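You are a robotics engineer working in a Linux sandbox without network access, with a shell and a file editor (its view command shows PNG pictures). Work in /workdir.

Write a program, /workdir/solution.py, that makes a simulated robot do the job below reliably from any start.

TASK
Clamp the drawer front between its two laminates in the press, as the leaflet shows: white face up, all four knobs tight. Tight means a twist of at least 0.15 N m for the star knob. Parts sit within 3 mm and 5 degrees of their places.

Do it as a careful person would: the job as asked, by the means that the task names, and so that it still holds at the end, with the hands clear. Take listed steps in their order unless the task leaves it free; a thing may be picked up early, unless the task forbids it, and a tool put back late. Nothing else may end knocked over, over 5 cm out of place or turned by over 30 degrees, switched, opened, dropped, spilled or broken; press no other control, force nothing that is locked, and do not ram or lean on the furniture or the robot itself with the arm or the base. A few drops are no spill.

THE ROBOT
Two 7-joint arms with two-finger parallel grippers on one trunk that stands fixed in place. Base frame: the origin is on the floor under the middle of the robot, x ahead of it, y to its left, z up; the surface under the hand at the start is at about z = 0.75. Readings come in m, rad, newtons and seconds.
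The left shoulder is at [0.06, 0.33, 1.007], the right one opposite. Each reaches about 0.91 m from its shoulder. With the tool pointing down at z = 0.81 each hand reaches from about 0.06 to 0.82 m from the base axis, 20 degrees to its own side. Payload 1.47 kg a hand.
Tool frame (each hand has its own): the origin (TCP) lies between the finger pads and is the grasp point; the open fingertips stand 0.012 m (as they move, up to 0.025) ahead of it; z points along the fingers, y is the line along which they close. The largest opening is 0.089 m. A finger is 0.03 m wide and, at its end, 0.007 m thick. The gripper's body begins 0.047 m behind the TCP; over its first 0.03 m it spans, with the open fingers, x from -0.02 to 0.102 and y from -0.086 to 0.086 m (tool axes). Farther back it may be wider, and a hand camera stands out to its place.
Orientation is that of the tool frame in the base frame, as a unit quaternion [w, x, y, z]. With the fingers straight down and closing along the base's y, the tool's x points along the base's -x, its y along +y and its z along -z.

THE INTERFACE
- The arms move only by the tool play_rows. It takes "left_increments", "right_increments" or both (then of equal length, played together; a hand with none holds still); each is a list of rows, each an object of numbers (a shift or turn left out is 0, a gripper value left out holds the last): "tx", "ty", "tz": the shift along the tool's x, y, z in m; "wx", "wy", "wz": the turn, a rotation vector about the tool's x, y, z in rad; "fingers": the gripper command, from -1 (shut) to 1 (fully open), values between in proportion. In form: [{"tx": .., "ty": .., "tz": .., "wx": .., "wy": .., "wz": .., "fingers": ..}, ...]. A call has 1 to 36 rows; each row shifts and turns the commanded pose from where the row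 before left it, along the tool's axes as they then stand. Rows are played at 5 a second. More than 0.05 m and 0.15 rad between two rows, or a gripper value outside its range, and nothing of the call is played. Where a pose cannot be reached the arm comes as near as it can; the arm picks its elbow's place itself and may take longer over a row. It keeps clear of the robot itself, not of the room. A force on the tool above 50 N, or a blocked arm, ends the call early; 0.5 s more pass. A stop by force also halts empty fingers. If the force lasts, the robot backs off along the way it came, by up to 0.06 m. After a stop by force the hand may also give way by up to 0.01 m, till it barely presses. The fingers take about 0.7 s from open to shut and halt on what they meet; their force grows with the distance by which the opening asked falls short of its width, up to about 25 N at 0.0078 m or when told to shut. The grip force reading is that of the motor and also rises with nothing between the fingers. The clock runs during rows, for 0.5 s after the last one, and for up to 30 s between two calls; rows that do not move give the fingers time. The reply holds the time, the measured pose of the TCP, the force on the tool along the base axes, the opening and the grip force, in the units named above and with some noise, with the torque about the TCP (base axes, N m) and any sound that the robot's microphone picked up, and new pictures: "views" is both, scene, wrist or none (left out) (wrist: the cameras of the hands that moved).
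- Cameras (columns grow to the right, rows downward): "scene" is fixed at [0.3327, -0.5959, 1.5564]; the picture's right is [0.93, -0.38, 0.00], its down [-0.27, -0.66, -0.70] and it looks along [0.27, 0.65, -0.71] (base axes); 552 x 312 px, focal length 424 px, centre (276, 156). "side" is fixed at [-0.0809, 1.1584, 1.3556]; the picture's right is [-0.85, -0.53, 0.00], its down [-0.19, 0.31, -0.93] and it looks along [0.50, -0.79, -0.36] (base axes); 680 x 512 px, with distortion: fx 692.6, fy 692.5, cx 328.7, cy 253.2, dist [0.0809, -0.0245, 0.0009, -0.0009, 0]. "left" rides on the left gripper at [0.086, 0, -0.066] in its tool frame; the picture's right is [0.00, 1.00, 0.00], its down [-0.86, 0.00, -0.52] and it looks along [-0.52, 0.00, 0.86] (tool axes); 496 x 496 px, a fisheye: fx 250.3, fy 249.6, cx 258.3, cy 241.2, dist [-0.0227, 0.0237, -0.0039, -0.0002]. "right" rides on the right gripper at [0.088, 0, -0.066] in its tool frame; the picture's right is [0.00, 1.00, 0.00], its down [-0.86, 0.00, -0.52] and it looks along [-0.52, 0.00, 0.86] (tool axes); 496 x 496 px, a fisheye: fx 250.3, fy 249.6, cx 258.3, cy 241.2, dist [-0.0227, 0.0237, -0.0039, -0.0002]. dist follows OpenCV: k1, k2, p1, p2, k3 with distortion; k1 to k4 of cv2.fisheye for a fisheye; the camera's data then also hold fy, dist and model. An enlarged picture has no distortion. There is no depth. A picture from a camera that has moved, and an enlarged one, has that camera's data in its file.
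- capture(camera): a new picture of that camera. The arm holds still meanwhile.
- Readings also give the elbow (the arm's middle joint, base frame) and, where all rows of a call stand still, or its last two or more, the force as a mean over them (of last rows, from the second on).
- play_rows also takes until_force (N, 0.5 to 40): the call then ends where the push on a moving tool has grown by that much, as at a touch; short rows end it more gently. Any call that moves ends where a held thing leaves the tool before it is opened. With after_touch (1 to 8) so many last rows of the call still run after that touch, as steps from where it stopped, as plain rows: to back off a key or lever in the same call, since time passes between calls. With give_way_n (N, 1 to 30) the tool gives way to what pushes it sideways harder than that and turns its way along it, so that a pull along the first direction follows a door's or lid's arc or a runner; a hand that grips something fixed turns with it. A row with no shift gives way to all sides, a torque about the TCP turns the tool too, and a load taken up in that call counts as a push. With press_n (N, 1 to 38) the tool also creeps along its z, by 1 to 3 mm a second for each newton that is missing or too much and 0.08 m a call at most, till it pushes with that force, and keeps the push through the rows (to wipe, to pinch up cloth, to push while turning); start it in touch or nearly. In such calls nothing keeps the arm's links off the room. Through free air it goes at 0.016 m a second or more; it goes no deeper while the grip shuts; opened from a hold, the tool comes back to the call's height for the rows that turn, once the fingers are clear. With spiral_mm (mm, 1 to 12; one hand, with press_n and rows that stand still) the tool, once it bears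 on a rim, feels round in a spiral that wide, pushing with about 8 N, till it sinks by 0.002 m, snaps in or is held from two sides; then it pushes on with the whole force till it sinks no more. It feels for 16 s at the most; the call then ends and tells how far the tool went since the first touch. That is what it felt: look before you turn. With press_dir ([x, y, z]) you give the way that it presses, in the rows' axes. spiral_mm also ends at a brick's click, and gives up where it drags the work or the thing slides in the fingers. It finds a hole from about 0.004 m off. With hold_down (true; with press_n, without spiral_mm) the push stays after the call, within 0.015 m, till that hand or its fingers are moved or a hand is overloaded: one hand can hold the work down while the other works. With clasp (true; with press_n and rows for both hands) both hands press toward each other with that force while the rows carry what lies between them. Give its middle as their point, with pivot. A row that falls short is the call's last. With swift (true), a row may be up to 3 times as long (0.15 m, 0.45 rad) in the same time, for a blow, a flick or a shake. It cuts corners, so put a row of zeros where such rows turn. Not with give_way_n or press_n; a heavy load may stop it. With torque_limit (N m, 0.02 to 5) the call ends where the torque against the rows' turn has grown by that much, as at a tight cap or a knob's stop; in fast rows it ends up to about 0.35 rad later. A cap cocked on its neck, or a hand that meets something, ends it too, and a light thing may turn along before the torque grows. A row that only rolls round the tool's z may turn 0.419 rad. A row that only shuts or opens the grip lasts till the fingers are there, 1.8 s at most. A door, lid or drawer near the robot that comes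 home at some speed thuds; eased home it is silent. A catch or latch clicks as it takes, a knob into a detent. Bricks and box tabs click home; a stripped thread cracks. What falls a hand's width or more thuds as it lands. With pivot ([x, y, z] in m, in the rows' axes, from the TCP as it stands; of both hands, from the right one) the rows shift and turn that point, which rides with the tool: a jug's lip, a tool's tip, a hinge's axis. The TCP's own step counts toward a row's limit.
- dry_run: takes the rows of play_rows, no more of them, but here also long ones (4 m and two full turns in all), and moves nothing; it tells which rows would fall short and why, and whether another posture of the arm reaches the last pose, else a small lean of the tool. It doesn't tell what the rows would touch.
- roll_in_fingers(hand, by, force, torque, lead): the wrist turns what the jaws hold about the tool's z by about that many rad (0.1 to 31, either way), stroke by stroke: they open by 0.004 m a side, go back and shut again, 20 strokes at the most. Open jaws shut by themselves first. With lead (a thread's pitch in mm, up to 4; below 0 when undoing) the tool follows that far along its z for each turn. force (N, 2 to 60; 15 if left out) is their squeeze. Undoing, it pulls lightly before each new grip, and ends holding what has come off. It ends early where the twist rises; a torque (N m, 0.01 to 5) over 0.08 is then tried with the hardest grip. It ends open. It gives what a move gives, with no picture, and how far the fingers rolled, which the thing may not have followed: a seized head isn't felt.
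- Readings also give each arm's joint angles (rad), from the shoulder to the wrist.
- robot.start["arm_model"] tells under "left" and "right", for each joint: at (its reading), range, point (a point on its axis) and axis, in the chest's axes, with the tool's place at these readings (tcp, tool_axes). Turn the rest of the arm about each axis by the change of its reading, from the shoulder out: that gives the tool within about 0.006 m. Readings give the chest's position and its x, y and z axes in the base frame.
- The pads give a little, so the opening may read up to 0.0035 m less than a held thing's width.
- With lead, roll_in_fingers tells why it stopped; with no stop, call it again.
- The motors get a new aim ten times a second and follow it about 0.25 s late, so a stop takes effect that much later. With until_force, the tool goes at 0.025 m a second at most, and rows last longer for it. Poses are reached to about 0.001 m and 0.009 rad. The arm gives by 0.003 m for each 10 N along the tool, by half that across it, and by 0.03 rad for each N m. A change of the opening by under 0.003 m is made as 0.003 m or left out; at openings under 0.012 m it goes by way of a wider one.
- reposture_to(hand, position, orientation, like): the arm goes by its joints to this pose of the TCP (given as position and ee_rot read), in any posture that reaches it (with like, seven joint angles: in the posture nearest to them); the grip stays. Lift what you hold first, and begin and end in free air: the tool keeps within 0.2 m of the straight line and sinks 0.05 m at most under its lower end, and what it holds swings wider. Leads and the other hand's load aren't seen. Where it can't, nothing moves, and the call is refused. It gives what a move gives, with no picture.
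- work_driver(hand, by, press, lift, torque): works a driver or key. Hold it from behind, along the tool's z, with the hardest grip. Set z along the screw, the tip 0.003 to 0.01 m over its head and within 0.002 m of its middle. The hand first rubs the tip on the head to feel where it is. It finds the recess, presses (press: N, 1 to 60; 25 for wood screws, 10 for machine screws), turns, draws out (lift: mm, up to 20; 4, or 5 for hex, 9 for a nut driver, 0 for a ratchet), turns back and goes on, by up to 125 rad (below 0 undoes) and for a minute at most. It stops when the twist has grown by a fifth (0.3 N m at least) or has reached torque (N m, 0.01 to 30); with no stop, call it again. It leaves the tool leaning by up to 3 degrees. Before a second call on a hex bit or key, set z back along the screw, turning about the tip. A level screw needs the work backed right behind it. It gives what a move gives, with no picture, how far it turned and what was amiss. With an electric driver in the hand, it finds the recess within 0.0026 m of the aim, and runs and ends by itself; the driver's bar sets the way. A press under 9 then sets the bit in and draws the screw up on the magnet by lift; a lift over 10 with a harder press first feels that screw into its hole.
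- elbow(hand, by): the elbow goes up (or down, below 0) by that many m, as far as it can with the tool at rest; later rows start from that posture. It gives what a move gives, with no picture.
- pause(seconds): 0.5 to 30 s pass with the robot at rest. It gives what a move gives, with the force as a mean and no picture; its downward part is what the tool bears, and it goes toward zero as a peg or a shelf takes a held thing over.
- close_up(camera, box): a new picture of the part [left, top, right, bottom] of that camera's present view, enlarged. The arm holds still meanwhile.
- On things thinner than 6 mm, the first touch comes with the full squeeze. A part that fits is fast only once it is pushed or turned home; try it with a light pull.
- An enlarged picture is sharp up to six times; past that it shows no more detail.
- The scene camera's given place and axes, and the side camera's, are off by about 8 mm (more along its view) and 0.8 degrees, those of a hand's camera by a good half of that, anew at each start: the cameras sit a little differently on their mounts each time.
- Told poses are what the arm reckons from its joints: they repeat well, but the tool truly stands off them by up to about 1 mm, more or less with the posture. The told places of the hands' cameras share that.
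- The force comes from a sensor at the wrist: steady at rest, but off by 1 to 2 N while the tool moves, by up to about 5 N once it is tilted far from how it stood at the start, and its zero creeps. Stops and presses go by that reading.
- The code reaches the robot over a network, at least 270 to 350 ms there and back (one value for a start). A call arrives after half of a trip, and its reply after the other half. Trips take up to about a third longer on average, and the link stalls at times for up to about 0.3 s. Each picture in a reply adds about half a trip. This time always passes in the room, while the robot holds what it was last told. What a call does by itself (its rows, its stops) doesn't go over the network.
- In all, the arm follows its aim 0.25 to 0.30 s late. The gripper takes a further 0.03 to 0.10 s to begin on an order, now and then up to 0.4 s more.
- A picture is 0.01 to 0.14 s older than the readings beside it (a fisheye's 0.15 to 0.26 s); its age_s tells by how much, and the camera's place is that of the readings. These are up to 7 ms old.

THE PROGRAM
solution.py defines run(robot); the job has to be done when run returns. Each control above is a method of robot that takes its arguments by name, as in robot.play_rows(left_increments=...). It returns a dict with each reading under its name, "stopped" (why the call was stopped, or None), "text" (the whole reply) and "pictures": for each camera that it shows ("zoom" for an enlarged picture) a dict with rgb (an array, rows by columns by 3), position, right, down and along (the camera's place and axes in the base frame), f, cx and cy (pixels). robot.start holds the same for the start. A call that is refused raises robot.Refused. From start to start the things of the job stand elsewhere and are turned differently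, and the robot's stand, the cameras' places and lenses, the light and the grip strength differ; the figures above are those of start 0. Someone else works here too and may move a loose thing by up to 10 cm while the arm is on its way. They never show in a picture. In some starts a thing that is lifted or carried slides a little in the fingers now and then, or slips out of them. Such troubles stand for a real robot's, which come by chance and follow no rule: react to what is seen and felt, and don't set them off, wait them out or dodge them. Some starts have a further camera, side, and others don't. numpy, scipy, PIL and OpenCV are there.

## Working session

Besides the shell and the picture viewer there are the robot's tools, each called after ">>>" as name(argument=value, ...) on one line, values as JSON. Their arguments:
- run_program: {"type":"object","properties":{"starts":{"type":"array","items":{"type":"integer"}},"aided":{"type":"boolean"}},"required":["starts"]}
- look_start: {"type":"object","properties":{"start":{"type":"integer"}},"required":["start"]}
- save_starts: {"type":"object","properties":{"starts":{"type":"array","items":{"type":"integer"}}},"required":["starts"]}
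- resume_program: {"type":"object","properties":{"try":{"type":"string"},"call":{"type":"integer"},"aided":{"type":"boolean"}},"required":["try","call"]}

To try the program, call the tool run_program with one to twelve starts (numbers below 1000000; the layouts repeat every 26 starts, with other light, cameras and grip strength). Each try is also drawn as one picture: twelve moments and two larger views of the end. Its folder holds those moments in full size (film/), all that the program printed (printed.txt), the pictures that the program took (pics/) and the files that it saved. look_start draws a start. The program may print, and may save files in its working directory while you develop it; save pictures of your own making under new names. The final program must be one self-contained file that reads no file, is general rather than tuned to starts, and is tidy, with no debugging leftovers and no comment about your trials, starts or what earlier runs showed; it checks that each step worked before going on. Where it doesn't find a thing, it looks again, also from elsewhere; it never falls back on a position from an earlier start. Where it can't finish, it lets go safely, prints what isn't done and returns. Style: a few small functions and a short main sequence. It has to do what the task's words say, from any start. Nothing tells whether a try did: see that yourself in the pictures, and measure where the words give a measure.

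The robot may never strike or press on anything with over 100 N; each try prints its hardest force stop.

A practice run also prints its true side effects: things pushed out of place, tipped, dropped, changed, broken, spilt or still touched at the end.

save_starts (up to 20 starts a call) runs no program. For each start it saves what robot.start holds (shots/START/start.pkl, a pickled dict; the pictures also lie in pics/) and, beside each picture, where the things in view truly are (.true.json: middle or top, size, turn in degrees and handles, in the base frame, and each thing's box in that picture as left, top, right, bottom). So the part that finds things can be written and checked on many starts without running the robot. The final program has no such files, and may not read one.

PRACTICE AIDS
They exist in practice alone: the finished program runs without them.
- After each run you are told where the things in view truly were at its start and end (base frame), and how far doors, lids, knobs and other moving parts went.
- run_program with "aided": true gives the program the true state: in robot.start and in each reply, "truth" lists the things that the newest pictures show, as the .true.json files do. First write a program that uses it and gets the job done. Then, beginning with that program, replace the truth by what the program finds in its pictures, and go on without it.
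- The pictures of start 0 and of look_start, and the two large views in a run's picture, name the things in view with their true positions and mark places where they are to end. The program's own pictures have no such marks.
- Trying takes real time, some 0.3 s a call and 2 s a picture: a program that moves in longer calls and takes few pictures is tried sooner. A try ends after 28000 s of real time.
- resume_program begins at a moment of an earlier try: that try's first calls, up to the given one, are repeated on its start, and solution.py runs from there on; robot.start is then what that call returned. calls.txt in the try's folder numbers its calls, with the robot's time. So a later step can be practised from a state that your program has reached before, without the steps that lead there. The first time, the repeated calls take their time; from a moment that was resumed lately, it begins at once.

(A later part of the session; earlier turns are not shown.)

```bash
cd /workdir && ls && ls dev runs | head -150 && wc -l dev/*.py && cat mk.sh
```

```text
dev
dev_bak1
dev_bak2
dev_bak3
dev_bak4
mk.sh
pics
runs
shots
solution.py
start0
v
dev:
a_vision.py
b_arm.py
ba.py
base.py
c1.py
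c2.py
c_job.py
d_dbg.py
e0.py
e1.py
e10.py
e2.py
e3.py
e4.py
e5.py
e6.py
e7.py
e8.py
e9.py
ed.py
g2.py
geo.py
h1.py
ins.py
j1.py
j2.py
l1.py
l2.py
l3.py
l4.py
l5.py
lay.py
mont.py
oe.py
p1.py
p2.py
p3.py
p4.py
pl.py
q1.py
q2.py
q3.py
q4.py
rg.py
rv.py
s1.py
s2.py
sv.py
t1.py
t2.py
t3.py
t4.py
t5.py
t6.py
t7.py
t8.py
tr.py
truth.py
vt.py

runs:
014_start0
014_start13
014_start38
014_start50
014_start6
014_start8
015_start13
016_start13
017_start53
017_start54
017_start55
017_start56
017_start57
017_start61
017_start62
017_start63
017_start66
017_start69
017_start70
017_start73
018_start53
018_start54
018_start57
018_start66
018_start69
018_start8
019_start53
020_start0
020_start1
020_start10
020_start11
020_start14
020_start18
020_start2
020_start3
020_start4
020_start5
020_start7
020_start9
021_start57
021_start63
022_start0
022_start1
022_start10
022_start11
022_start2
022_start3
022_start4
022_start5
022_start6
022_start7
022_start8
022_start9
023_start2
024_start2
025_start0
025_start1
025_start10
025_start11
025_start2
025_start3
025_start4
025_start5
025_start6
025_start7
025_start8
025_start9
026_start53
027_start84
027_start86
027_start88
027_start90
027_start93
027_start95
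027_start96
027_start99
028_start86
029_start1
029_start10
029_start11
029_start13
029_start14
029_start17
029_start2
029_start3
029_start4
029_start5
029_start7
   473 dev/a_vision.py
   287 dev/b_arm.py
    62 dev/ba.py
    57 dev/base.py
    26 dev/c1.py
    24 dev/c2.py
   558 dev/c_job.py
   125 dev/d_dbg.py
     3 dev/e0.py
    46 dev/e1.py
     3 dev/e10.py
    13 dev/e2.py
    16 dev/e3.py
    31 dev/e4.py
    30 dev/e5.py
    13 dev/e6.py
    50 dev/e7.py
    37 dev/e8.py
     5 dev/e9.py
     7 dev/ed.py
    24 dev/g2.py
    23 dev/geo.py
    15 dev/h1.py
    18 dev/ins.py
    49 dev/j1.py
    17 dev/j2.py
    28 dev/l1.py
    16 dev/l2.py
    18 dev/l3.py
    11 dev/l4.py
    15 dev/l5.py
    19 dev/lay.py
    14 dev/mont.py
    21 dev/oe.py
    20 dev/p1.py
    19 dev/p2.py
    20 dev/p3.py
     9 dev/p4.py
     9 dev/pl.py
     8 dev/q1.py
    14 dev/q2.py
    18 dev/q3.py
    11 dev/q4.py
    23 dev/rg.py
    15 dev/rv.py
     6 dev/s1.py
    14 dev/s2.py
     4 dev/sv.py
    12 dev/t1.py
    16 dev/t2.py
     6 dev/t3.py
    42 dev/t4.py
    11 dev/t5.py
    20 dev/t6.py
    17 dev/t7.py
     5 dev/t8.py
    13 dev/tr.py
     7 dev/truth.py
    23 dev/vt.py
  2516 total
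cat dev/a_vision.py dev/b_arm.py dev/c_job.py dev/d_dbg.py dev/${1:-e2}.py > solution.py; python3 -c "import solution"; rm -f log.txt
```

```bash
cd /workdir && cat dev/b_arm.py
```

```text
# ---------------------------------------------------------------- arms

CRUISE = 0.945      # height of the TCP at which a held part clears the loaded press
STILL = {"tx": 0.0}


class Setback(Exception):
    """A step went wrong and may be tried again."""


class Unfinished(Exception):
    """The job can't go on."""


def level_unit(angle):
    return np.array([np.cos(angle), np.sin(angle)])


def fingers(opening):
    return {"fingers": float(np.clip(opening / 0.0445 - 1, -1, 1))}


def tool_at(x, y, z, yaw, lean=0.0):
    """Fingers down, the camera on the side that yaw points to, the fingers leaning that way."""
    return frame(x, y, z, yaw, -lean, np.pi)


def backed(tool, by):
    """A pose that far above the tool's, on the line along which the jaws slide off what they hold."""
    way = [0, 0, 1] - tool[2, 1] * tool[:3, 1]
    return frame(*by * way / norm(way)) @ tool


class Arm:
    def __init__(self, robot, side):
        self.robot, self.side, self.sign = robot, side, 1 if side == "left" else -1
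        self.shoulder = robot.start["chest position"] + np.array([0.06, 0.33 * self.sign, 0])
        self.lens = robot.start["pictures"][side]
        self.note(robot.start)
        self.seat = inv(self.tool) @ View(self.lens, np.eye(4), self.tool, self.opening).told
        self.mount, self.parked = np.eye(4), False
        self.load = None    # what the jaws are at, in the tool's frame

    def note(self, reply):
        """Keeps a reply's readings, and tells whether its call ran to the end."""
        w, x, y, z = reply[self.side + "_ee_rot"]
        self.tool = pose_of(reply[self.side + "_position"], Rotation.from_quat([x, y, z, w]))
        self.opening, self.reply = reply[self.side + "_width"], reply
        return not reply["stopped"]

    def swing(self, tool):
        """The wrist's turn: 0 with the camera away from the shoulder, its ends near half a turn."""
        return (heading(tool[:, 0]) - heading(tool[:3, 3] - self.shoulder) + np.pi) % (2 * np.pi) - np.pi

    def spare(self, tool):
        """How much farther the arm could stretch at this pose."""
        along = tool[:3, 2]
        flange = tool[:3, 3] - 0.2465 * along - self.shoulder
        out = flange - (flange @ along) * along
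        return 0.640 - norm(flange - 0.076 * out / norm(out))

    def play(self, rows, **options):
        self.parked = False
        return all(self.note(self.robot.play_rows(**{self.side + "_increments": rows[i:i + 36]}, **options))
                   for i in range(0, len(rows), 36))

    def poses_through(self, goals, step):
        """Poses along straight lines through the goals, with the wrist turning the way that it can."""
        def numbers(tool):
            _, pitch, roll = Rotation.from_matrix(tool[:3, :3] * [1, -1, -1]).as_euler("ZYX")
            return np.r_[tool[:3, 3], heading(tool[:3, 3] - self.shoulder) + self.swing(tool), pitch, roll + np.pi]

        stops, poses = [numbers(tool) for tool in goals], [goals[0]]
        for a, b in zip(stops, stops[1:]):
            count = int(np.ceil(max(norm((b - a)[:3]) / step, abs(b - a)[3:].sum() / 0.14) - 0.001))
            poses += [frame(*x) for x in np.linspace(a, b, count + 1)[1:]]
        return poses

    def rows_through(self, goals, step):
        poses = self.poses_through([self.tool, *goals], step)
        return [dict(zip(("tx", "ty", "tz", "wx", "wy", "wz"), untwist(inv(a) @ b).tolist()))
                for a, b in zip(poses, poses[1:])]

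    def move(self, *goals):
        for way in (goals, goals[-1:]):
            if not self.play(self.rows_through(way, 0.045) + [STILL] * 2):
                raise Setback(f"the {self.side} arm was stopped: {self.reply['stopped']}")
            if norm((goals[-1] - self.tool)[:3, 3]) < 0.012:
                return

    def way_to(self, goal):
        """Gets the arm ready for a journey, and gives its stops at cruising height; it turns only while fairly upright."""
        turn, lift, _, _, forearm, bend, _ = self.reply[self.side + "_joint angles"]
        folded = (lift < 0.05 or abs(turn) > 1.7) and norm((goal[:3, 3] - self.shoulder)[:2]) > 0.48
        if folded or abs(forearm) > 1.8 or bend < -0.1:
            self.unfold(heading(goal[:3, 3] - self.shoulder), self.swing(goal))
        first, last = (raised(tool, max(0.0, CRUISE - tool[2, 3])) for tool in (self.tool, goal))
        tilt = next((tilt_of(tool) for tool in (goal, self.tool) if tool[2, 2] < -0.8), frame(roll=np.pi))
        return [first, *(frame(*tool[:3, 3], heading(tool[:, 0])) @ tilt for tool in (first, last)), last]

    def travel(self, goal, opening):
        """Takes the empty hand up, across and down to the goal, with the jaws never wider than they will be there."""
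        if opening < self.opening - 0.002:
            self.jaws(opening)
        self.move(*self.way_to(goal), goal)
        if opening > self.opening + 0.002:
            self.jaws(opening)

    def carry(self, goal, around):
        """Takes the load to the goal no higher than the way needs, so that it wouldn't fall far."""
        way = self.poses_through(self.way_to(goal), 0.03)
        heights = [self.tool[2, 3], *maximum_filter1d([around.safe_height(self, tool) for tool in way], 3), goal[2, 3]]
        self.move(*[raised(tool, min(max(heights[:i + 2]), max(heights[i + 1:])) - tool[2, 3])
                    for i, tool in enumerate(way)], goal)

    def settle(self, goal):
        """Comes down on a nearby goal as exactly as the joints allow."""
        self.move(raised(goal, 0.008), goal)
        for _ in range(2):
            if apart(self.tool, goal) > 5e-4:
                self.move(goal)
        if norm(untwist(inv(goal) @ self.tool) * [1, 1, 1, 0.06, 0.06, 0.06]) > 0.004:
            raise Setback(f"the {self.side} arm fell short")

    def lower(self, goal, force=5):
        """Goes gently toward the goal until it touches something. Returns how far above the goal it is."""
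        self.play(self.rows_through([goal], 0.003), until_force=force)
        return self.tool[2, 3] - goal[2, 3]

    def bear_down(self, rows, force, **options):
        self.play(rows, press_n=force, press_dir=(-self.tool[2, :3]).tolist(), **options)

    def feel_in(self):
        """Feels round for the way on, where a hole has come down beside its stud."""
        self.bear_down([STILL] * 5, 8, spiral_mm=4)

    def jaws(self, opening):
        self.play([fingers(opening)])

    def width(self):
        return width_of(self.load.part, inv(self.load.pose))

    def holds(self):
        return abs(self.opening - self.width()) < 0.0045

    def let_go(self):
        """Opens the jaws, the less the nearer one finger is to the ground, and draws them back."""
        self.jaws(self.width() + 0.011 - 0.007 * abs(self.tool[2, 1]))
        self.load = None
        self.move(backed(self.tool, 0.055))

    def park(self):
        if not self.parked:
            self.travel(tool_at(0.38, 0.50 * self.sign, 1.04, 0.3 * self.sign), self.opening)
            self.parked = True

    def unfold(self, out, swing=0.0):
        """Brings the elbow up and ahead, high over the bench: a folded arm would wind up on reaching out."""
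        self.move(raised(self.tool, max(0.0, 1.01 - self.tool[2, 3])))
        tool = tool_at(*self.shoulder[:2] + 0.51 * level_unit(out), 1.03, out + np.clip(swing, -2.5, 2.5))
        x, y, z, w = Rotation.from_matrix(tool[:3, :3]).as_quat().tolist()
        try:
            reply = self.robot.reposture_to(hand=self.side, position=tool[:3, 3].tolist(), orientation=[w, x, y, z],
                                            like=[0.0, 0.3, 0.0, 1.8, 0.0, 1.2, float(swing * self.sign)])
        except self.robot.Refused:
            return
        if not self.note(reply):
            raise Setback(f"the {self.side} arm was stopped: {reply['stopped']}")

    def overlook(self, point, height, swing=0.0, aside=0.0):
        """Brings the camera to that height over the point, or aside of it, as nearly as the arm reaches."""
        out = heading(point - self.shoulder)
        lean = 0.0 if aside else 0.25 * max(np.cos(swing), 0.2)
        for back in np.arange(0, 0.4, 0.02):
            eye = point[:2] + aside * level_unit(out + swing) - back * level_unit(out)
            tool = tool_at(*eye, BOARD + height, out + swing, lean) @ frame(*-self.seat[:3, 3])
            tool = tool @ frame(yaw=self.swing(tool) - np.clip(self.swing(tool), -2.8, 2.8))
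            if self.spare(tool) > 0.01:
                break
        self.travel(tool, 0.089)

    def look(self, points, margin):
        """A view that just takes in the points, with a margin in metres round them."""
        local = moved(inv(self.tool @ self.seat @ self.mount), points)
        rays, pad = local[:, :2] / np.maximum(local[:, 2:], 0.02), margin / np.median(norm(local, axis=1))
        (left, top), (right, bottom) = (rays.min(0) - pad).clip(-1.6, 0.9), (rays.max(0) + pad).clip(-0.9, 1.6)
        x, y = (left + right) / 2, (top + bottom) / 2
        sides = np.array([[left, y], [x, top], [right, y], [x, bottom]])
        off = norm(sides, axis=1)[:, None] + 1e-9
        pixels = sides * np.arctan(off) / off * self.lens["f"] + [self.lens["cx"], self.lens["cy"]]
        box = pixels[range(4), [0, 1, 0, 1]].clip(0, self.lens["rgb"].shape[0])
        picture = self.robot.close_up(camera=self.side, box=box.round().tolist())["pictures"]["zoom"]
        return View(picture, self.mount, self.tool, self.opening)

    def look_round(self, point, span):
        return self.look(point + span * np.array([[1, 0, 0], [-1, 0, 0], [0, 1, 0], [0, -1, 0]]), 0.0)


# ---------------------------------------------------------------- grasps

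GAP = 0.013     # the jaws open this much wider than the part

# The fingers' lean, and where along the fingertips' edge the part's middle lies.
STYLES = [(0, 0), (0, -0.007), (0, 0.007), (0.2, -0.008), (0.38, -0.009), (0.55, -0.009)]


def grasp_of(part, lean=0.0, offset=0.0):
    """The tool's pose in the frame of an upright part that it holds."""
    return tool_at(0, 0, part.tips + (0.015 + offset) * np.sin(lean), 0, lean) @ frame(-offset, 0, -fingertip(part.width))


def width_of(part, grasp):
    return part.height if abs(grasp[2, 1]) > 0.7 else part.width


def odd_grasps(thing):
    """Grasps along the middle line of a thing that lies askew or hemmed in, and how far the fingertips pass that line."""
    part, axes, up = thing.part, thing.pose[:3, :3].T, np.array([0, 0, 1])
    if part.round:
        lines = [frame(yaw=heading(axes[2]), pitch=np.arccos(axes[2, 2].clip(-1, 1))) @ spin for spin in part.spins]
        lines, shifts = [line[:3, 1] for line in lines if abs(line[2, 1]) < 0.05], (-0.011, 0, 0.011)
    else:
        line = min(axes[1:], key=lambda axis: abs(axis[2]))
        lines, shifts = (line, -line), np.linspace(-1, 1, 9) * (part.points[:, 0].max() - 0.017)
    depths = (0.004, 0.008) if part.round or part.tips < 0 else (0.0, 0.004, 0.008)
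    for line, shift, depth, lean in product(lines, shifts, depths, (0, -0.3, 0.3, -0.55, 0.6)):
        ahead = np.cross(up, line) / norm(np.cross(up, line))
        tool = pose_of(thing.middle(), Rotation.from_matrix(np.c_[ahead, line, np.cross(ahead, line)])) @ frame(pitch=lean)
        tool = tool @ frame(x=shift) if part.round else frame(*shift * axes[0]) @ tool
        grasp = inv(thing.pose) @ tool
        yield grasp @ frame(z=depth - fingertip(width_of(part, grasp))), depth


def hand_corners(tool, opening):
    boxes = hand_boxes(opening)
    return moved(tool, np.vstack([boxes[:, corner, [0, 1, 2]] for corner in product((0, 1), repeat=3)]))


class Surroundings:
    """The things and points that a hand must keep off, and the poses that it has tried among them."""

    def __init__(self, things, points, tried):
        self.things, self.tried = things, tried
        self.points = np.vstack([points] + [thing.points()[::2] for thing in things])

    def tries(self, tool):
        return sum(abs(tool - earlier)[:3].max() < 0.1 and apart(tool, earlier) < 0.005 for earlier in self.tried)

    def gap(self, pose, boxes, level):
        """The least distance between boxes in that pose and what stands higher than the level."""
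        near = self.points[(self.points[:, 2] > level) & (norm(self.points - pose[:3, 3], axis=1) < 0.24)]
        local = moved(inv(pose), near)[:, None]
        return norm(np.maximum(0, np.maximum(boxes[:, 0] - local, local - boxes[:, 1])), axis=2).min(initial=0.1)

    def room(self, tool, opening):
        """The least distance between the hand and what stands higher than its fingertips."""
        tips = moved(tool, list(product((-0.015, 0.015), (-opening / 2, opening / 2), [fingertip(opening)])))
        return self.gap(tool, hand_boxes(opening), tips[:, 2].min() - 5e-4)

    def safe_height(self, arm, tool):
        """The least height of the TCP at which a hand and its load pass well clear of everything."""
        lowest = np.vstack([hand_corners(tool, arm.opening), moved(tool, arm.load.points())])[:, 2].min()
        bodies = (frame(), hand_boxes(arm.opening)), (arm.load.pose, arm.load.part.boxes())
        for lift in np.arange(BOARD + 0.03 - lowest, 0.04, 0.006)[::-1]:
            if any(self.gap(raised(tool, lift - 0.006) @ pose, boxes, RISERS) < 0.02 for pose, boxes in bodies):
                break
        return tool[2, 3] + lift

    def merit(self, arm, tool, opening):
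        """How well a pose suits the arm and the surroundings; below 0 it won't do."""
        spare = min(arm.spare(tool), arm.spare(raised(tool, CRUISE - tool[2, 3])))
        swing, lean = abs(arm.swing(tool)), np.arccos(np.clip(-tool[2, 2], -1, 1))
        if spare < 0 or lean > 0.95 or swing > (2.92 if lean < 0.1 else 1.9):
            return -1.0
        corners, sky = hand_corners(tool, opening), tool[:3, 3] + [0, 0, 50]
        clear = self.room(tool, opening)
        if clear < 0.0012 or any(thing.hides(sky, corners).any() for thing in self.things):
            return -1.0
        return 1.5 + 200 * min(clear, 0.005) + 60 * min(clear, 0.012) + 15 * min(spare, 0.02) - 1.2 * lean - 0.03 * swing ** 2

    def best_spin(self, arm, thing, grasp):
        """The best of a thing's like-looking turns for a grasp of it, as (merit, turn)."""
        opening = width_of(thing.part, grasp) + GAP
        return max(((self.merit(arm, thing.pose @ spin @ grasp, opening), spin) for spin in thing.part.spins),
                   key=lambda option: option[0])
```

```bash
cd /workdir && sed -n 1,300p dev/c_job.py
```

```text
# ---------------------------------------------------------------- finding things

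class Bench:
    """The arms, and what is known of the press and the parts."""

    def __init__(self, robot):
        self.arms = [Arm(robot, "left"), Arm(robot, "right")]
        self.press = None
        self.loose = []
        self.fitted = []    # their poses are in the press's frame
        self.trail = None   # where the part that is due was last known to be
        self.tried = []     # the tool's poses at which that part was taken, slid or put down
        self.lost = {}      # how many things of each part the last hunt didn't find

    def use(self, arm):
        for other in self.arms:
            if other is not arm:
                other.park()
        return arm

    def nearest_arm(self, point):
        return self.use(min(self.arms, key=lambda arm: norm((point - arm.shoulder)[:2]) + 0.03 * arm.parked))

    def settled(self):
        """The things that stay where they are."""
        return [Thing(FIXTURES, self.press)] + [Thing(thing.part, self.press @ thing.pose) for thing in self.fitted]

    def around(self, but=None):
        """What the hand must keep off; the room under a fitted knob can't be entered from above."""
        shafts = [Thing(KNOB, raised(t.pose, z)) for t in self.settled() if t.part is KNOB for z in (-0.02, -0.04)]
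        things = [thing for thing in self.settled() + shafts + self.loose if thing is not but]
        return Surroundings(things, moved(self.press, KEEP_OFF), self.tried)

    def at_hand(self, part):
        return [thing for thing in self.loose if thing.part is part]

    def missing(self, part):
        return sum(kind is part for kind, _ in STEPS[len(self.fitted):]) - len(self.at_hand(part))

    def forget(self, thing):
        self.loose.remove(thing)
        self.trail = thing.middle()

    def turn_to(self, part):
        self.trail, self.tried = np.mean([thing.middle() for thing in self.at_hand(part)] or tiles(self), axis=0), []

    def over_board(self, thing, margin=0.0):
        x, y, _ = moved(inv(self.press), thing.middle())
        return margin - 0.12 < x and abs(y) < 0.37 - margin

    def may_lie(self, thing):
        """Whether there is something to lie on at the thing's place and height."""
        in_press = (abs(moved(inv(self.press), thing.middle())[:2]) < [0.07, 0.105]).all()
        return self.over_board(thing) == (thing.pose[2, 3] > TABLE + 0.005) and not in_press


def find_press(bench):
    for x, y in product((0.60, 0.48, 0.72), (0.12, 0.30, -0.06, -0.24, 0.48, -0.42)):
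        point = np.array([x, y, BOARD])
        arm = bench.nearest_arm(point)
        arm.overlook(point, 0.33)
        bench.press = spot_press(arm.look_round(point, 0.23), point, 0.14)
        if bench.press is not None:
            return
    raise Unfinished("the press wasn't found")


def calibrate_arm(bench, arm):
    """Finds how the hand's camera sits, by looking at the press from several places and turns of the hand."""
    sightings = []
    for swing, y in ((2.1, 0), (1.1, 0), (0, 0.06), (0, -0.06), (-1.1, 0), (-2.1, 0), (-1.6, 0), (-0.5, 0), (0.5, 0), (1.6, 0)):
        bench.use(arm).overlook(moved(bench.press, [0, y, 0]), 0.26, swing)
        view = arm.look(moved(bench.press, PRESS.points), 0.02)
        seen = spot_press(view, bench.press[:3, 3], 0.04)
        if seen is not None:
            sightings.append((view, seen))
        if len(sightings) == 6:
            break
    if len(sightings) < 3:
        raise Unfinished(f"the {arm.side} camera doesn't make out the press")
    arm.mount, bench.press, _ = calibrate(sightings)


def tiles(bench):
    return [moved(bench.press, [x, y, 0]) for k, y in enumerate((0.28, 0.12, -0.06, -0.22, -0.37))
            for x in (-0.11, 0.01, 0.13)[::(-1) ** k]]


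def glance(bench, parts, point):
    """Things of those parts that lie flat on their usual ground round a point, as one look from above shows them."""
    arm = bench.nearest_arm(point)
    arm.overlook(point, 0.27)
    view = arm.look_round(np.r_[point[:2], BOARD], 0.16)
    found = [thing for part in parts for z in LEVELS[part]
             for thing in detect(view, part, np.r_[point[:2], z], 0.16, 6, bench.settled())]
    return distinct([thing for thing in found if bench.may_lie(thing) and view.shows(thing.points()).mean() > 0.9])


def views_round(bench, point, swings, span):
    """Views of a point on a slant, with the hand at each of those turns."""
    arm, views = bench.nearest_arm(point), []
    for swing in swings:
        arm.overlook(point, 0.26, swing * arm.sign, 0.12 if abs(swing) > 0.5 else 0.0)
        views.append(arm.look_round(point, span))
    return views


def scrutinize(bench, parts, point):
    """Things of those parts round a point, in any pose and on any ground."""
    views = views_round(bench, np.r_[point[:2], BOARD + 0.02], (0, 1.7, -2.2), 0.14)
    return [thing for part in parts for thing in locate(views, part, point, 0.12, bench.settled())]


def verified(bench, guess):
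    """A guessed thing as fresh views from three sides show it, or None."""
    part, others = guess.part, bench.settled()
    views = views_round(bench, guess.middle(), (-1.0, 0.9, 2.6), part.radius + 0.02)
    thing = fit(views, part, guess.pose, ADRIFT, 0.003, others)
    if clarity(views, thing, others) < (0.33 if part.round else 0.45) or not plausible(thing, views[0], others):
        return None
    if thing.pose[2, 2] < 0 and part is not KNOB:
        thing.pose = thing.pose @ frame(z=part.height, roll=np.pi)
    if norm(thing.pose[2, :2]) * part.radius < 0.0012 and thing.pose[2, 2] > 0:
        x, y, z = thing.pose[:3, 3]
        z = next((level for level in (TABLE, BOARD, RISERS) if abs(level - z) < 0.002), z)
        thing.pose = frame(x, y, z, heading(thing.pose[:, 0]))
    return thing


def hunt(bench, part, seat):
    """Looks ever farther afield and ever more closely till the things of a part are found."""
    def in_seat(*_):
        return [Thing(part, bench.press @ seat)] if norm((bench.trail - bench.press[:3, 3])[:2]) < 0.15 else []

    def wanting():
        return bench.missing(part) > bench.lost.get(part, 0) or not bench.at_hand(part)

    places = sorted(tiles(bench), key=lambda point: norm(point - bench.trail))
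    for search, point in [*product((in_seat, glance, scrutinize), [bench.trail]), *product((glance, scrutinize), places)]:
        guessed = search(bench, [part], point) if wanting() else []
        for guess in [g for g in guessed if not any(t.holds_middle_of(g) for t in bench.at_hand(part))][:3]:
            thing = verified(bench, guess) if wanting() else None
            if thing:
                bench.loose = distinct(bench.loose + [thing])
    bench.lost[part] = max(0, bench.missing(part))


def survey(bench):
    """Finds all the parts before any is touched."""
    for point in tiles(bench):
        bench.loose = distinct(bench.loose + glance(bench, LEVELS, point))
    for part, seat in dict(STEPS).items():
        bench.turn_to(part)
        hunt(bench, part, seat)


# ---------------------------------------------------------------- planning

# Swing, lean and roll of a hand that tips a thing; each keeps the wrist bent.
TIPPINGS = [(1.5, 0.85, 0), (-1.5, 0.85, 0), (0, -0.55, 0), (1.5, -0.55, 0), (-1.5, -0.55, 0), (0, 0, 0.9), (0, 0, -0.9)]
ALL_ROUND = np.arange(12) * np.pi / 6


@dataclass
class Plan:
    arm: Arm
    thing: Thing
    grasp: np.ndarray
    direct: bool    # whether the grasp also serves for fitting the thing
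    roomy: bool
    merit: float


def free_spots(bench, thing):
    """Where a thing can be left and taken up again: a slab on risers, anything thick on the table before the board."""
    spots = [frame(x, y, RISERS - BOARD) for x, y in RISER_PLACES if thing.part in COLOURS]
    spots += [frame(-0.175, y, TABLE - BOARD, np.pi / 2) for y in (-0.05, 0.03, 0.11, -0.13) if thing.part.tips > 0]
    return [bench.press @ spot for spot in spots if not any(
        Thing(thing.part, bench.press @ spot).cuts(other, -0.01) for other in bench.loose if other is not thing)]


def tipped(around, arm, part, grasp, spot, tipping):
    """A (merit, tool's pose) for standing a part on its edge at the spot, so that it falls upright or nearer to it."""
    (swing, lean, roll), width = tipping, width_of(part, grasp)
    tool = tool_at(0, 0, 0, heading(spot[:3, 3] - arm.shoulder) + swing, lean) @ frame(roll=roll)
    held = Thing(part, tool @ inv(grasp))
    lowest = np.vstack([held.points(), hand_corners(tool, width + 0.002)])[:, 2].min()
    tool[:3, 3] = spot[:3, 3] - [*held.middle()[:2], lowest]
    merit, fall = around.merit(arm, raised(tool, 0.005), width + GAP), held.middle()[2] - lowest
    askew = np.arccos(np.clip(held.pose[2, 2] if part is KNOB else abs(held.pose[2, 2]), -1, 1))
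    if merit < 0:
        return -1.0, tool
    return 15 + 0.2 * merit - 2.5 * askew - (40 + 100 * abs(roll)) * fall - 0.3 * around.tries(tool), tool


def way_to_leave(around, arm, part, grasp, spots):
    """The best (merit, tool's pose) for putting a part down: upright, or else tipped."""
    options = [(-1.0, None)]
    for spot in spots:
        merit, turn = around.best_spin(arm, Thing(part, spot), grasp)
        options.append((merit + 15 * (merit > 0), spot @ turn @ grasp))
    if max(merit for merit, _ in options) < 0:
        options += [tipped(around, arm, part, grasp, spot, tipping) for spot, tipping in product(spots, TIPPINGS)]
    return max(options, key=lambda option: option[0])


def takings(bench, around, thing, odd):
    """A thing's usual or odd grasps that can be made, as (merit, arm, grasp): the best of each attitude and depth."""
    part, kinds = thing.part, {}
    grasps = odd_grasps(thing) if odd else [(grasp_of(part, *style), 0.0) for style in STYLES]
    for arm, (grasp, depth) in product(bench.arms, grasps):
        width = width_of(part, grasp)
        merit, turn = (around.merit(arm, thing.pose @ grasp, width + GAP), frame()) if odd else around.best_spin(arm, thing, grasp)
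        tool = thing.pose @ turn @ grasp
        way_in = (around.room(backed(tool, by), width + GAP) > 0.001 for by in (0.018, 0.036, 0.055))
        if merit > 0 and around.tries(tool) < 2 and around.room(tool, width - 0.002) > 0 and all(way_in):
            off = moved(inv(tool), thing.middle())[0]
            kind = arm, depth, *grasp[2, :3].round(1), round(off / 0.007) * (part.round or not odd)
            merit += 40 * depth - 15 * abs(off) - 0.8 * around.tries(tool)
            kinds.setdefault(kind, []).append((merit, arm, turn @ grasp))
    return [max(options, key=lambda option: option[0]) for options in kinds.values()]


def plans_for(bench, thing, seat, odd):
    """The ways to take a thing by which it can then be fitted, or at least be put down again."""
    part, around, spots = thing.part, bench.around(but=thing), free_spots(bench, thing)
    for taking, arm, grasp in takings(bench, around, thing, odd):
        fitting = around.best_spin(arm, Thing(part, bench.press @ seat), grasp)[0]
        leaving = fitting if fitting > 0 else way_to_leave(around, arm, part, grasp, spots)[0]
        if leaving > 0:
            roomy = around.room(thing.pose @ grasp, width_of(part, grasp) + GAP) > 0.004
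            yield Plan(arm, thing, grasp, fitting > 0, roomy, taking + leaving)


def best_plan(bench, thing, seat):
    def rank(plan):
        return plan.roomy, plan.direct, plan.merit

    plans = list(plans_for(bench, thing, seat, odd=False))
    if not any(plan.roomy for plan in plans):
        plans += plans_for(bench, thing, seat, odd=True)
    return max(plans, key=rank, default=None)


def choose(bench, things, seat):
    """The plan to go on with, if any. Awkward things go first, as the press gets ever more in their way."""
    plans = filter(None, [best_plan(bench, thing, seat) for thing in things])
    return max(plans, key=lambda plan: (plan.roomy, plan.direct, plan.merit * (-1) ** plan.roomy), default=None)


def shifts_for(bench, around, thing):
    """How a thing can slide, as (merit, shift): best to where it can be taken, else toward the board's near rim."""
    level = sorted(thing.pose[:3, :3].T, key=lambda axis: abs(axis[2]))[:2]
    for angle, length in product(ALL_ROUND, (0.025, 0.055, 0.09, 0.125)):
        shift = length * level_unit(angle) @ level
        way = [Thing(thing.part, frame(*k * shift + [0, 0, 0.002]) @ thing.pose) for k in np.linspace(0.1, 1, 10)]
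        falls = bench.over_board(thing) and not bench.over_board(way[-1], 0.01)
        if not falls and not any(other.cuts(step, 0.001) for other, step in product(around.things, way)):
            slid = Thing(thing.part, frame(*shift) @ thing.pose)
            grasps = takings(bench, around, slid, odd=False) or takings(bench, around, slid, odd=True)
            yield max((grasp[0] for grasp in grasps), default=-4 - 30 * shift[0]) - 15 * length, shift


def slides_for(bench, thing):
    """The ways to slide a thing by shut fingers on its top, as (merit, arm, tool's pose, shift)."""
    around, steep = bench.around(but=thing), abs(thing.pose[2, :3]).argmax()
    top = thing.middle() + thing.pose[:3, steep] * np.sign(thing.pose[2, steep]) * np.ptp(thing.part.points[:, steep]) / 2
    tools = [tool_at(*top, yaw, lean) @ frame(offset, 0, -fingertip(0)) for yaw in ALL_ROUND
             for lean, offset in ((0, 0), (0, -0.011), (0, 0.011), (0.3, 0.015), (0.6, 0.015))]
    touches = [(arm, tool) for arm, tool in product(bench.arms, tools) if around.merit(arm, tool, 0) > 0]
    for (gain, shift), (arm, tool) in product(shifts_for(bench, around, thing), touches):
        merit = min(around.merit(arm, frame(*k * shift) @ tool, 0) for k in np.linspace(0, 1, 5))
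        if merit > 0:
            yield merit + gain - 0.8 * around.tries(tool), arm, tool, shift


# ---------------------------------------------------------------- moving things

SLIDES = (0.0, 0.006, 0.009, 0.012)     # one view can't tell a shorter slide from a shift sideways


def look_again(bench, arm, thing):
    """Renews a thing's pose from just above it."""
    part, view = thing.part, arm.look(thing.points(), 0.025)
    if thing.pose[2, 2] > 0.999:
        found = detect(view, part, thing.pose[:3, 3], 0.02, 3, bench.settled())
    else:
        found = [fit([view], part, thing.pose, [0.001, 0.001, 0.0003, 0.003, 0.003, 0.03], 0.002, bench.settled())]
    if not found or found[0].score < 0.4:
        bench.forget(thing)
        raise Setback(f"the {part.name} isn't where it was seen")
    period, turn = 2 * np.pi / part.ways, heading((inv(thing.pose) @ found[0].pose)[:, 0])
    thing.pose = found[0].pose @ frame(yaw=-period * round(turn / period))


def pick(bench, plan):
    arm, thing, name = plan.arm, plan.thing, plan.thing.part.name
    width = width_of(thing.part, plan.grasp)
```

```bash
cd /workdir && sed -n 300,560p dev/c_job.py
```

```text
    width = width_of(thing.part, plan.grasp)
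    bench.tried.append(thing.pose @ plan.grasp)
    bench.use(arm).travel(backed(thing.pose @ plan.grasp, 0.055), width + GAP)
    look_again(bench, arm, thing)
    tool = thing.pose @ plan.grasp
    if bench.around(but=thing).merit(arm, tool, width + GAP) < 0:
        raise Setback(f"the {name} needs another grasp")
    arm.settle(backed(tool, 0.035))
    bench.forget(thing)
    arm.load = Thing(thing.part, inv(plan.grasp))
    if arm.lower(tool) > 0.002:
        raise Setback(f"the fingers met something on their way to the {name}")
    arm.jaws(width - 0.009)
    if not arm.holds():
        raise Setback(f"the fingers didn't get the {name}")


def set_down(bench, arm):
    """Leaves the held part where it can be taken afresh."""
    part, grasp = arm.load.part, inv(arm.load.pose)
    tool = way_to_leave(bench.around(), arm, part, grasp, free_spots(bench, arm.load))[1]
    if tool is None:
        raise Unfinished(f"there is no place to put the {part.name} down")
    bench.tried.append(tool)
    arm.carry(raised(tool, 0.038), bench.around())
    arm.settle(raised(tool, 0.03))
    arm.lower(raised(tool, -0.003), 3)
    left = Thing(part, tool @ arm.load.pose)
    bench.trail = left.middle()
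    arm.let_go()
    if left.pose[2, 2] > 0.999:
        bench.loose.append(left)


def in_hand(arm):
    """Notes how the held part really lies in the fingers; it may have slid down in them."""
    part, expected = arm.load.part, arm.tool @ arm.load.pose
    view = arm.look(moved(expected, part.points), 0.012)
    fits = [fit([view], part, raised(expected, -slide), [0.004, 0.004, 0.001, 0.02, 0.02, 0.05]) for slide in SLIDES]
    held = max(fits, key=lambda thing: thing.score - norm((thing.pose - expected)[:3, 3] * [30, 30, 10]))
    if held.score < 0.5 or not arm.holds():
        raise Setback(f"the {part.name} isn't in the hand as it was taken")
    arm.load = Thing(part, inv(arm.tool) @ held.pose)
    return held


def sight_press(bench, arm, held, seat):
    """The press's pose as this hand sees it from where it is; judged by the one stud that a ring goes on."""
    mark = Thing(STUD, bench.press @ frame(*seat[:2, 3])) if held.part.round else Thing(LOADED_PRESS, bench.press)
    view = arm.look(mark.points(), 0.008)
    seen = fit([view], mark.part, mark.pose, [0.002, 0.002, 0.0003, 0.002, 0.002, 0.01], 0.003, [held, *bench.settled()[1:]])
    return seen.pose @ inv(mark.pose) @ bench.press if seen.score > 0.45 else bench.press


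def seat_by_feel(arm, goal, entry):
    """Lowers the held part to its goal, which lies that far under the way in. Tells whether it got there."""
    part = arm.load.part
    overhang = max(0.0, -moved(inv(arm.load.pose), [0, 0, fingertip(part.width)])[2])
    for force in (5, 9, 9):
        short = arm.lower(raised(goal, -0.002), force) - 0.002
        if not arm.holds():
            raise Setback(f"the {part.name} left the fingers")
        if short > 0.55 * entry and part not in COLOURS:
            arm.feel_in()
            short = arm.tool[2, 3] - goal[2, 3]
            goal[:2, 3] = arm.tool[:2, 3]
        if short < 0.003 + 1.3 * overhang:
            return True
    return False


def insert(bench, arm, seat):
    """Puts the held part into its seat, given in the press's frame, and lets go of it there."""
    part = arm.load.part
    seat = seat @ bench.around().best_spin(arm, Thing(part, bench.press @ seat), inv(arm.load.pose))[1]
    entry = (GUIDE_TOP if part in COLOURS else STUD_TOP) - seat[2, 3]
    hover = STUD_TOP + (0.028 if part.round else 0.018) - seat[2, 3]
    for _ in range(3):
        arm.carry(raised(bench.press @ seat @ inv(arm.load.pose), hover), bench.around())
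        goal = sight_press(bench, arm, in_hand(arm), seat) @ seat @ inv(arm.load.pose)
        arm.settle(raised(goal, entry + 0.004))
        if seat_by_feel(arm, goal, entry):
            bench.trail = (bench.press @ seat)[:3, 3]
            arm.let_go()
            return confirm(bench, arm, Thing(part, bench.press @ seat))
    raise Setback(f"the {part.name} doesn't go down to its seat")


def confirm(bench, arm, meant):
    """Looks at a part that was just let go of in its seat."""
    view = arm.look(meant.points(), 0.012)
    seen = fit([view], meant.part, meant.pose, [0.002, 0.002, 0.001, 0.01, 0.01, 0.1], 0.002, [Thing(PRESS, bench.press)])
    if seen.score < 0.5 or not colour_fits(view, seen) or not seated(seen, meant.pose):
        raise Setback(f"the {meant.part.name} isn't seen in its seat")
    bench.loose.append(seen)


def seated(thing, seat):
    local = inv(seat) @ thing.pose
    square = thing.part.round or abs(local[1, 0]) < 0.05
    return square and local[2, 2] > (0.98 if thing.part.round else 0.998) and norm(local[:3, 3]) < 0.003


def free_hands(bench):
    """Puts down what a hand still holds after a setback, or opens it and draws it back."""
    for arm in bench.arms:
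        if arm.load and arm.holds():
            set_down(bench, arm)
        elif arm.load:
            bench.trail = arm.tool[:3, 3]
            arm.let_go()


def slide_clear(bench, thing):
    """Slides a thing that no grasp fits to a better place. Tells whether there was a way."""
    _, arm, tool, shift = max(slides_for(bench, thing), key=lambda option: option[0], default=[None] * 4)
    if arm:
        bench.tried.append(tool)
        bench.use(arm).travel(raised(tool, 0.03), 0.0)
        arm.settle(raised(tool, 0.015))
        bench.forget(thing)
        if arm.lower(raised(tool, -0.008), 3) > 0.003:
            arm.bear_down([STILL] * 3 + arm.rows_through([frame(*shift) @ arm.tool], 0.003), 4)
            bench.trail += shift
        arm.move(raised(arm.tool, 0.05))
    return bool(arm)


def make_room(bench, things):
    """Frees one of the things that can't be taken: slides it, or else takes its nearest loose neighbour away."""
    if any(slide_clear(bench, thing) for thing in things):
        return
    for other in sorted(bench.loose, key=lambda other: apart(other.pose, things[0].pose)):
        near = apart(other.pose, things[0].pose) < other.part.radius + things[0].part.radius + 0.02
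        plan = best_plan(bench, other, dict(STEPS)[other.part]) if near else None
        if plan:
            return pick(bench, plan)
    raise Unfinished(f"no {things[0].part.name} can be taken")


def install(bench, part, seat):
    """Brings a part into its seat, by way of a better place to take it from if need be."""
    for _ in range(4):
        free_hands(bench)
        hunt(bench, part, seat)
        things = [thing for thing in bench.at_hand(part) if thing.middle()[2] > BOARD + 0.03] or bench.at_hand(part)
        if not things:
            raise Unfinished(f"no {part.name} is to be found")
        for thing in things:
            if seated(thing, bench.press @ seat):
                bench.loose.remove(thing)
                return bench.fitted.append(Thing(part, seat))
        plan = choose(bench, things, seat)
        if plan is None:
            make_room(bench, things)
            continue
        pick(bench, plan)
        if plan.direct:
            insert(bench, plan.arm, seat)
    raise Setback(f"the {part.name} isn't fitted yet")


# ---------------------------------------------------------------- tightening

SWEEP, TIGHT = 2.4, 0.33
SEATED = 0.0945     # height of a knob on the clamped stack, in the press's frame


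def take_knob(bench, knob):
    """Brings an open hand down round a knob that sits on its stud, with the wrist wound back."""
    point = (bench.press @ knob.pose)[:3, 3]
    arm = bench.nearest_arm(point)
    tool = frame(*point, heading(point - arm.shoulder) + SWEEP) @ grasp_of(KNOB)
    arm.travel(raised(tool, 0.025), KNOB.width + GAP)
    arm.settle(raised(tool, 0.02))
    arm.load = Thing(KNOB, inv(grasp_of(KNOB)))
    if arm.lower(tool) > 0.003:
        raise Setback("the fingers met something on their way to a knob")
    return arm


def turn_knob(bench, knob, strokes, step, torque):
    """Turns a knob down in strokes of twelve steps till it resists with that torque. Returns the angle and the last twist."""
    arm, turned, twisted = take_knob(bench, knob), 0.0, 0.0
    for _ in range(strokes):
        start, idle = arm.swing(arm.tool), arm.reply[arm.side + "_ft_torque"][2]
        arm.jaws(KNOB.width - 0.009)
        if not arm.holds():
            raise Setback("a knob isn't on its stud")
        free = arm.play([{"tz": 0.0024 * step}] + [{"wz": step}] * 12, torque_limit=torque)
        turned += start - arm.swing(arm.tool)
        if not free:
            arm.play([{"wz": 0.04}] * 3 + [STILL] * 3)
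            twisted = arm.reply[arm.side + "_ft_torque"][2] - idle
            break
        arm.jaws(KNOB.width + GAP)
        arm.play([{"wz": -step}] * 12)
    knob.pose = frame(*knob.pose[:2, 3], max(SEATED, knob.pose[2, 3] - 0.00125 * turned / (2 * np.pi)))
    arm.let_go()
    return turned, twisted


def tighten(bench):
    """Runs the knobs down evenly, so that the bars stay level, and tightens them crosswise till none gives."""
    free_hands(bench)
    knobs = [bench.fitted[i] for i in (-4, -1, -3, -2)]
    for strokes, knob in product((7, 3), knobs):
        turn_knob(bench, knob, strokes, 2 * SWEEP / 12, 0.15)
    for _ in range(5):
        rounds = [turn_knob(bench, knob, 3, 0.08, TIGHT) for knob in knobs]
        if all(turned < 0.6 and twisted > 0.2 for turned, twisted in rounds):
            return
    raise Unfinished("the knobs don't all hold their twist")


# ---------------------------------------------------------------- the job

def attempt(step, bench, *details):
    """Does a step, and takes it up again after each setback."""
    for _ in range(10):
        try:
            return step(bench, *details)
        except Setback as setback:
            print(f"Trying again: {setback}.")
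    raise Unfinished("a step failed time and again")


def get_ready(bench):
    for arm in bench.arms:
        arm.unfold(0.3 * arm.sign)
        arm.park()


def withdraw(bench):
    free_hands(bench)
    for arm in bench.arms:
        arm.park()


def run(robot):
    bench = Bench(robot)
    try:
        attempt(get_ready, bench)
        attempt(find_press, bench)
        for arm in reversed(bench.arms):
            attempt(calibrate_arm, bench, arm)
        attempt(survey, bench)
        for part, seat in STEPS:
            bench.turn_to(part)
            attempt(install, bench, part, seat)
        attempt(tighten, bench)
        print("The press is loaded and all four knobs are tight.")
    except (Unfinished, robot.Refused) as trouble:
        left = [f"fit a {part.name}" for part, _ in STEPS[len(bench.fitted):]] + ["tighten the knobs"]
        print(f"Stopped: {trouble}. Still to do: {', '.join(left)}.")
    try:
        attempt(withdraw, bench)
    except (Unfinished, robot.Refused) as trouble:
        print(f"The hands aren't clear: {trouble}.")
```

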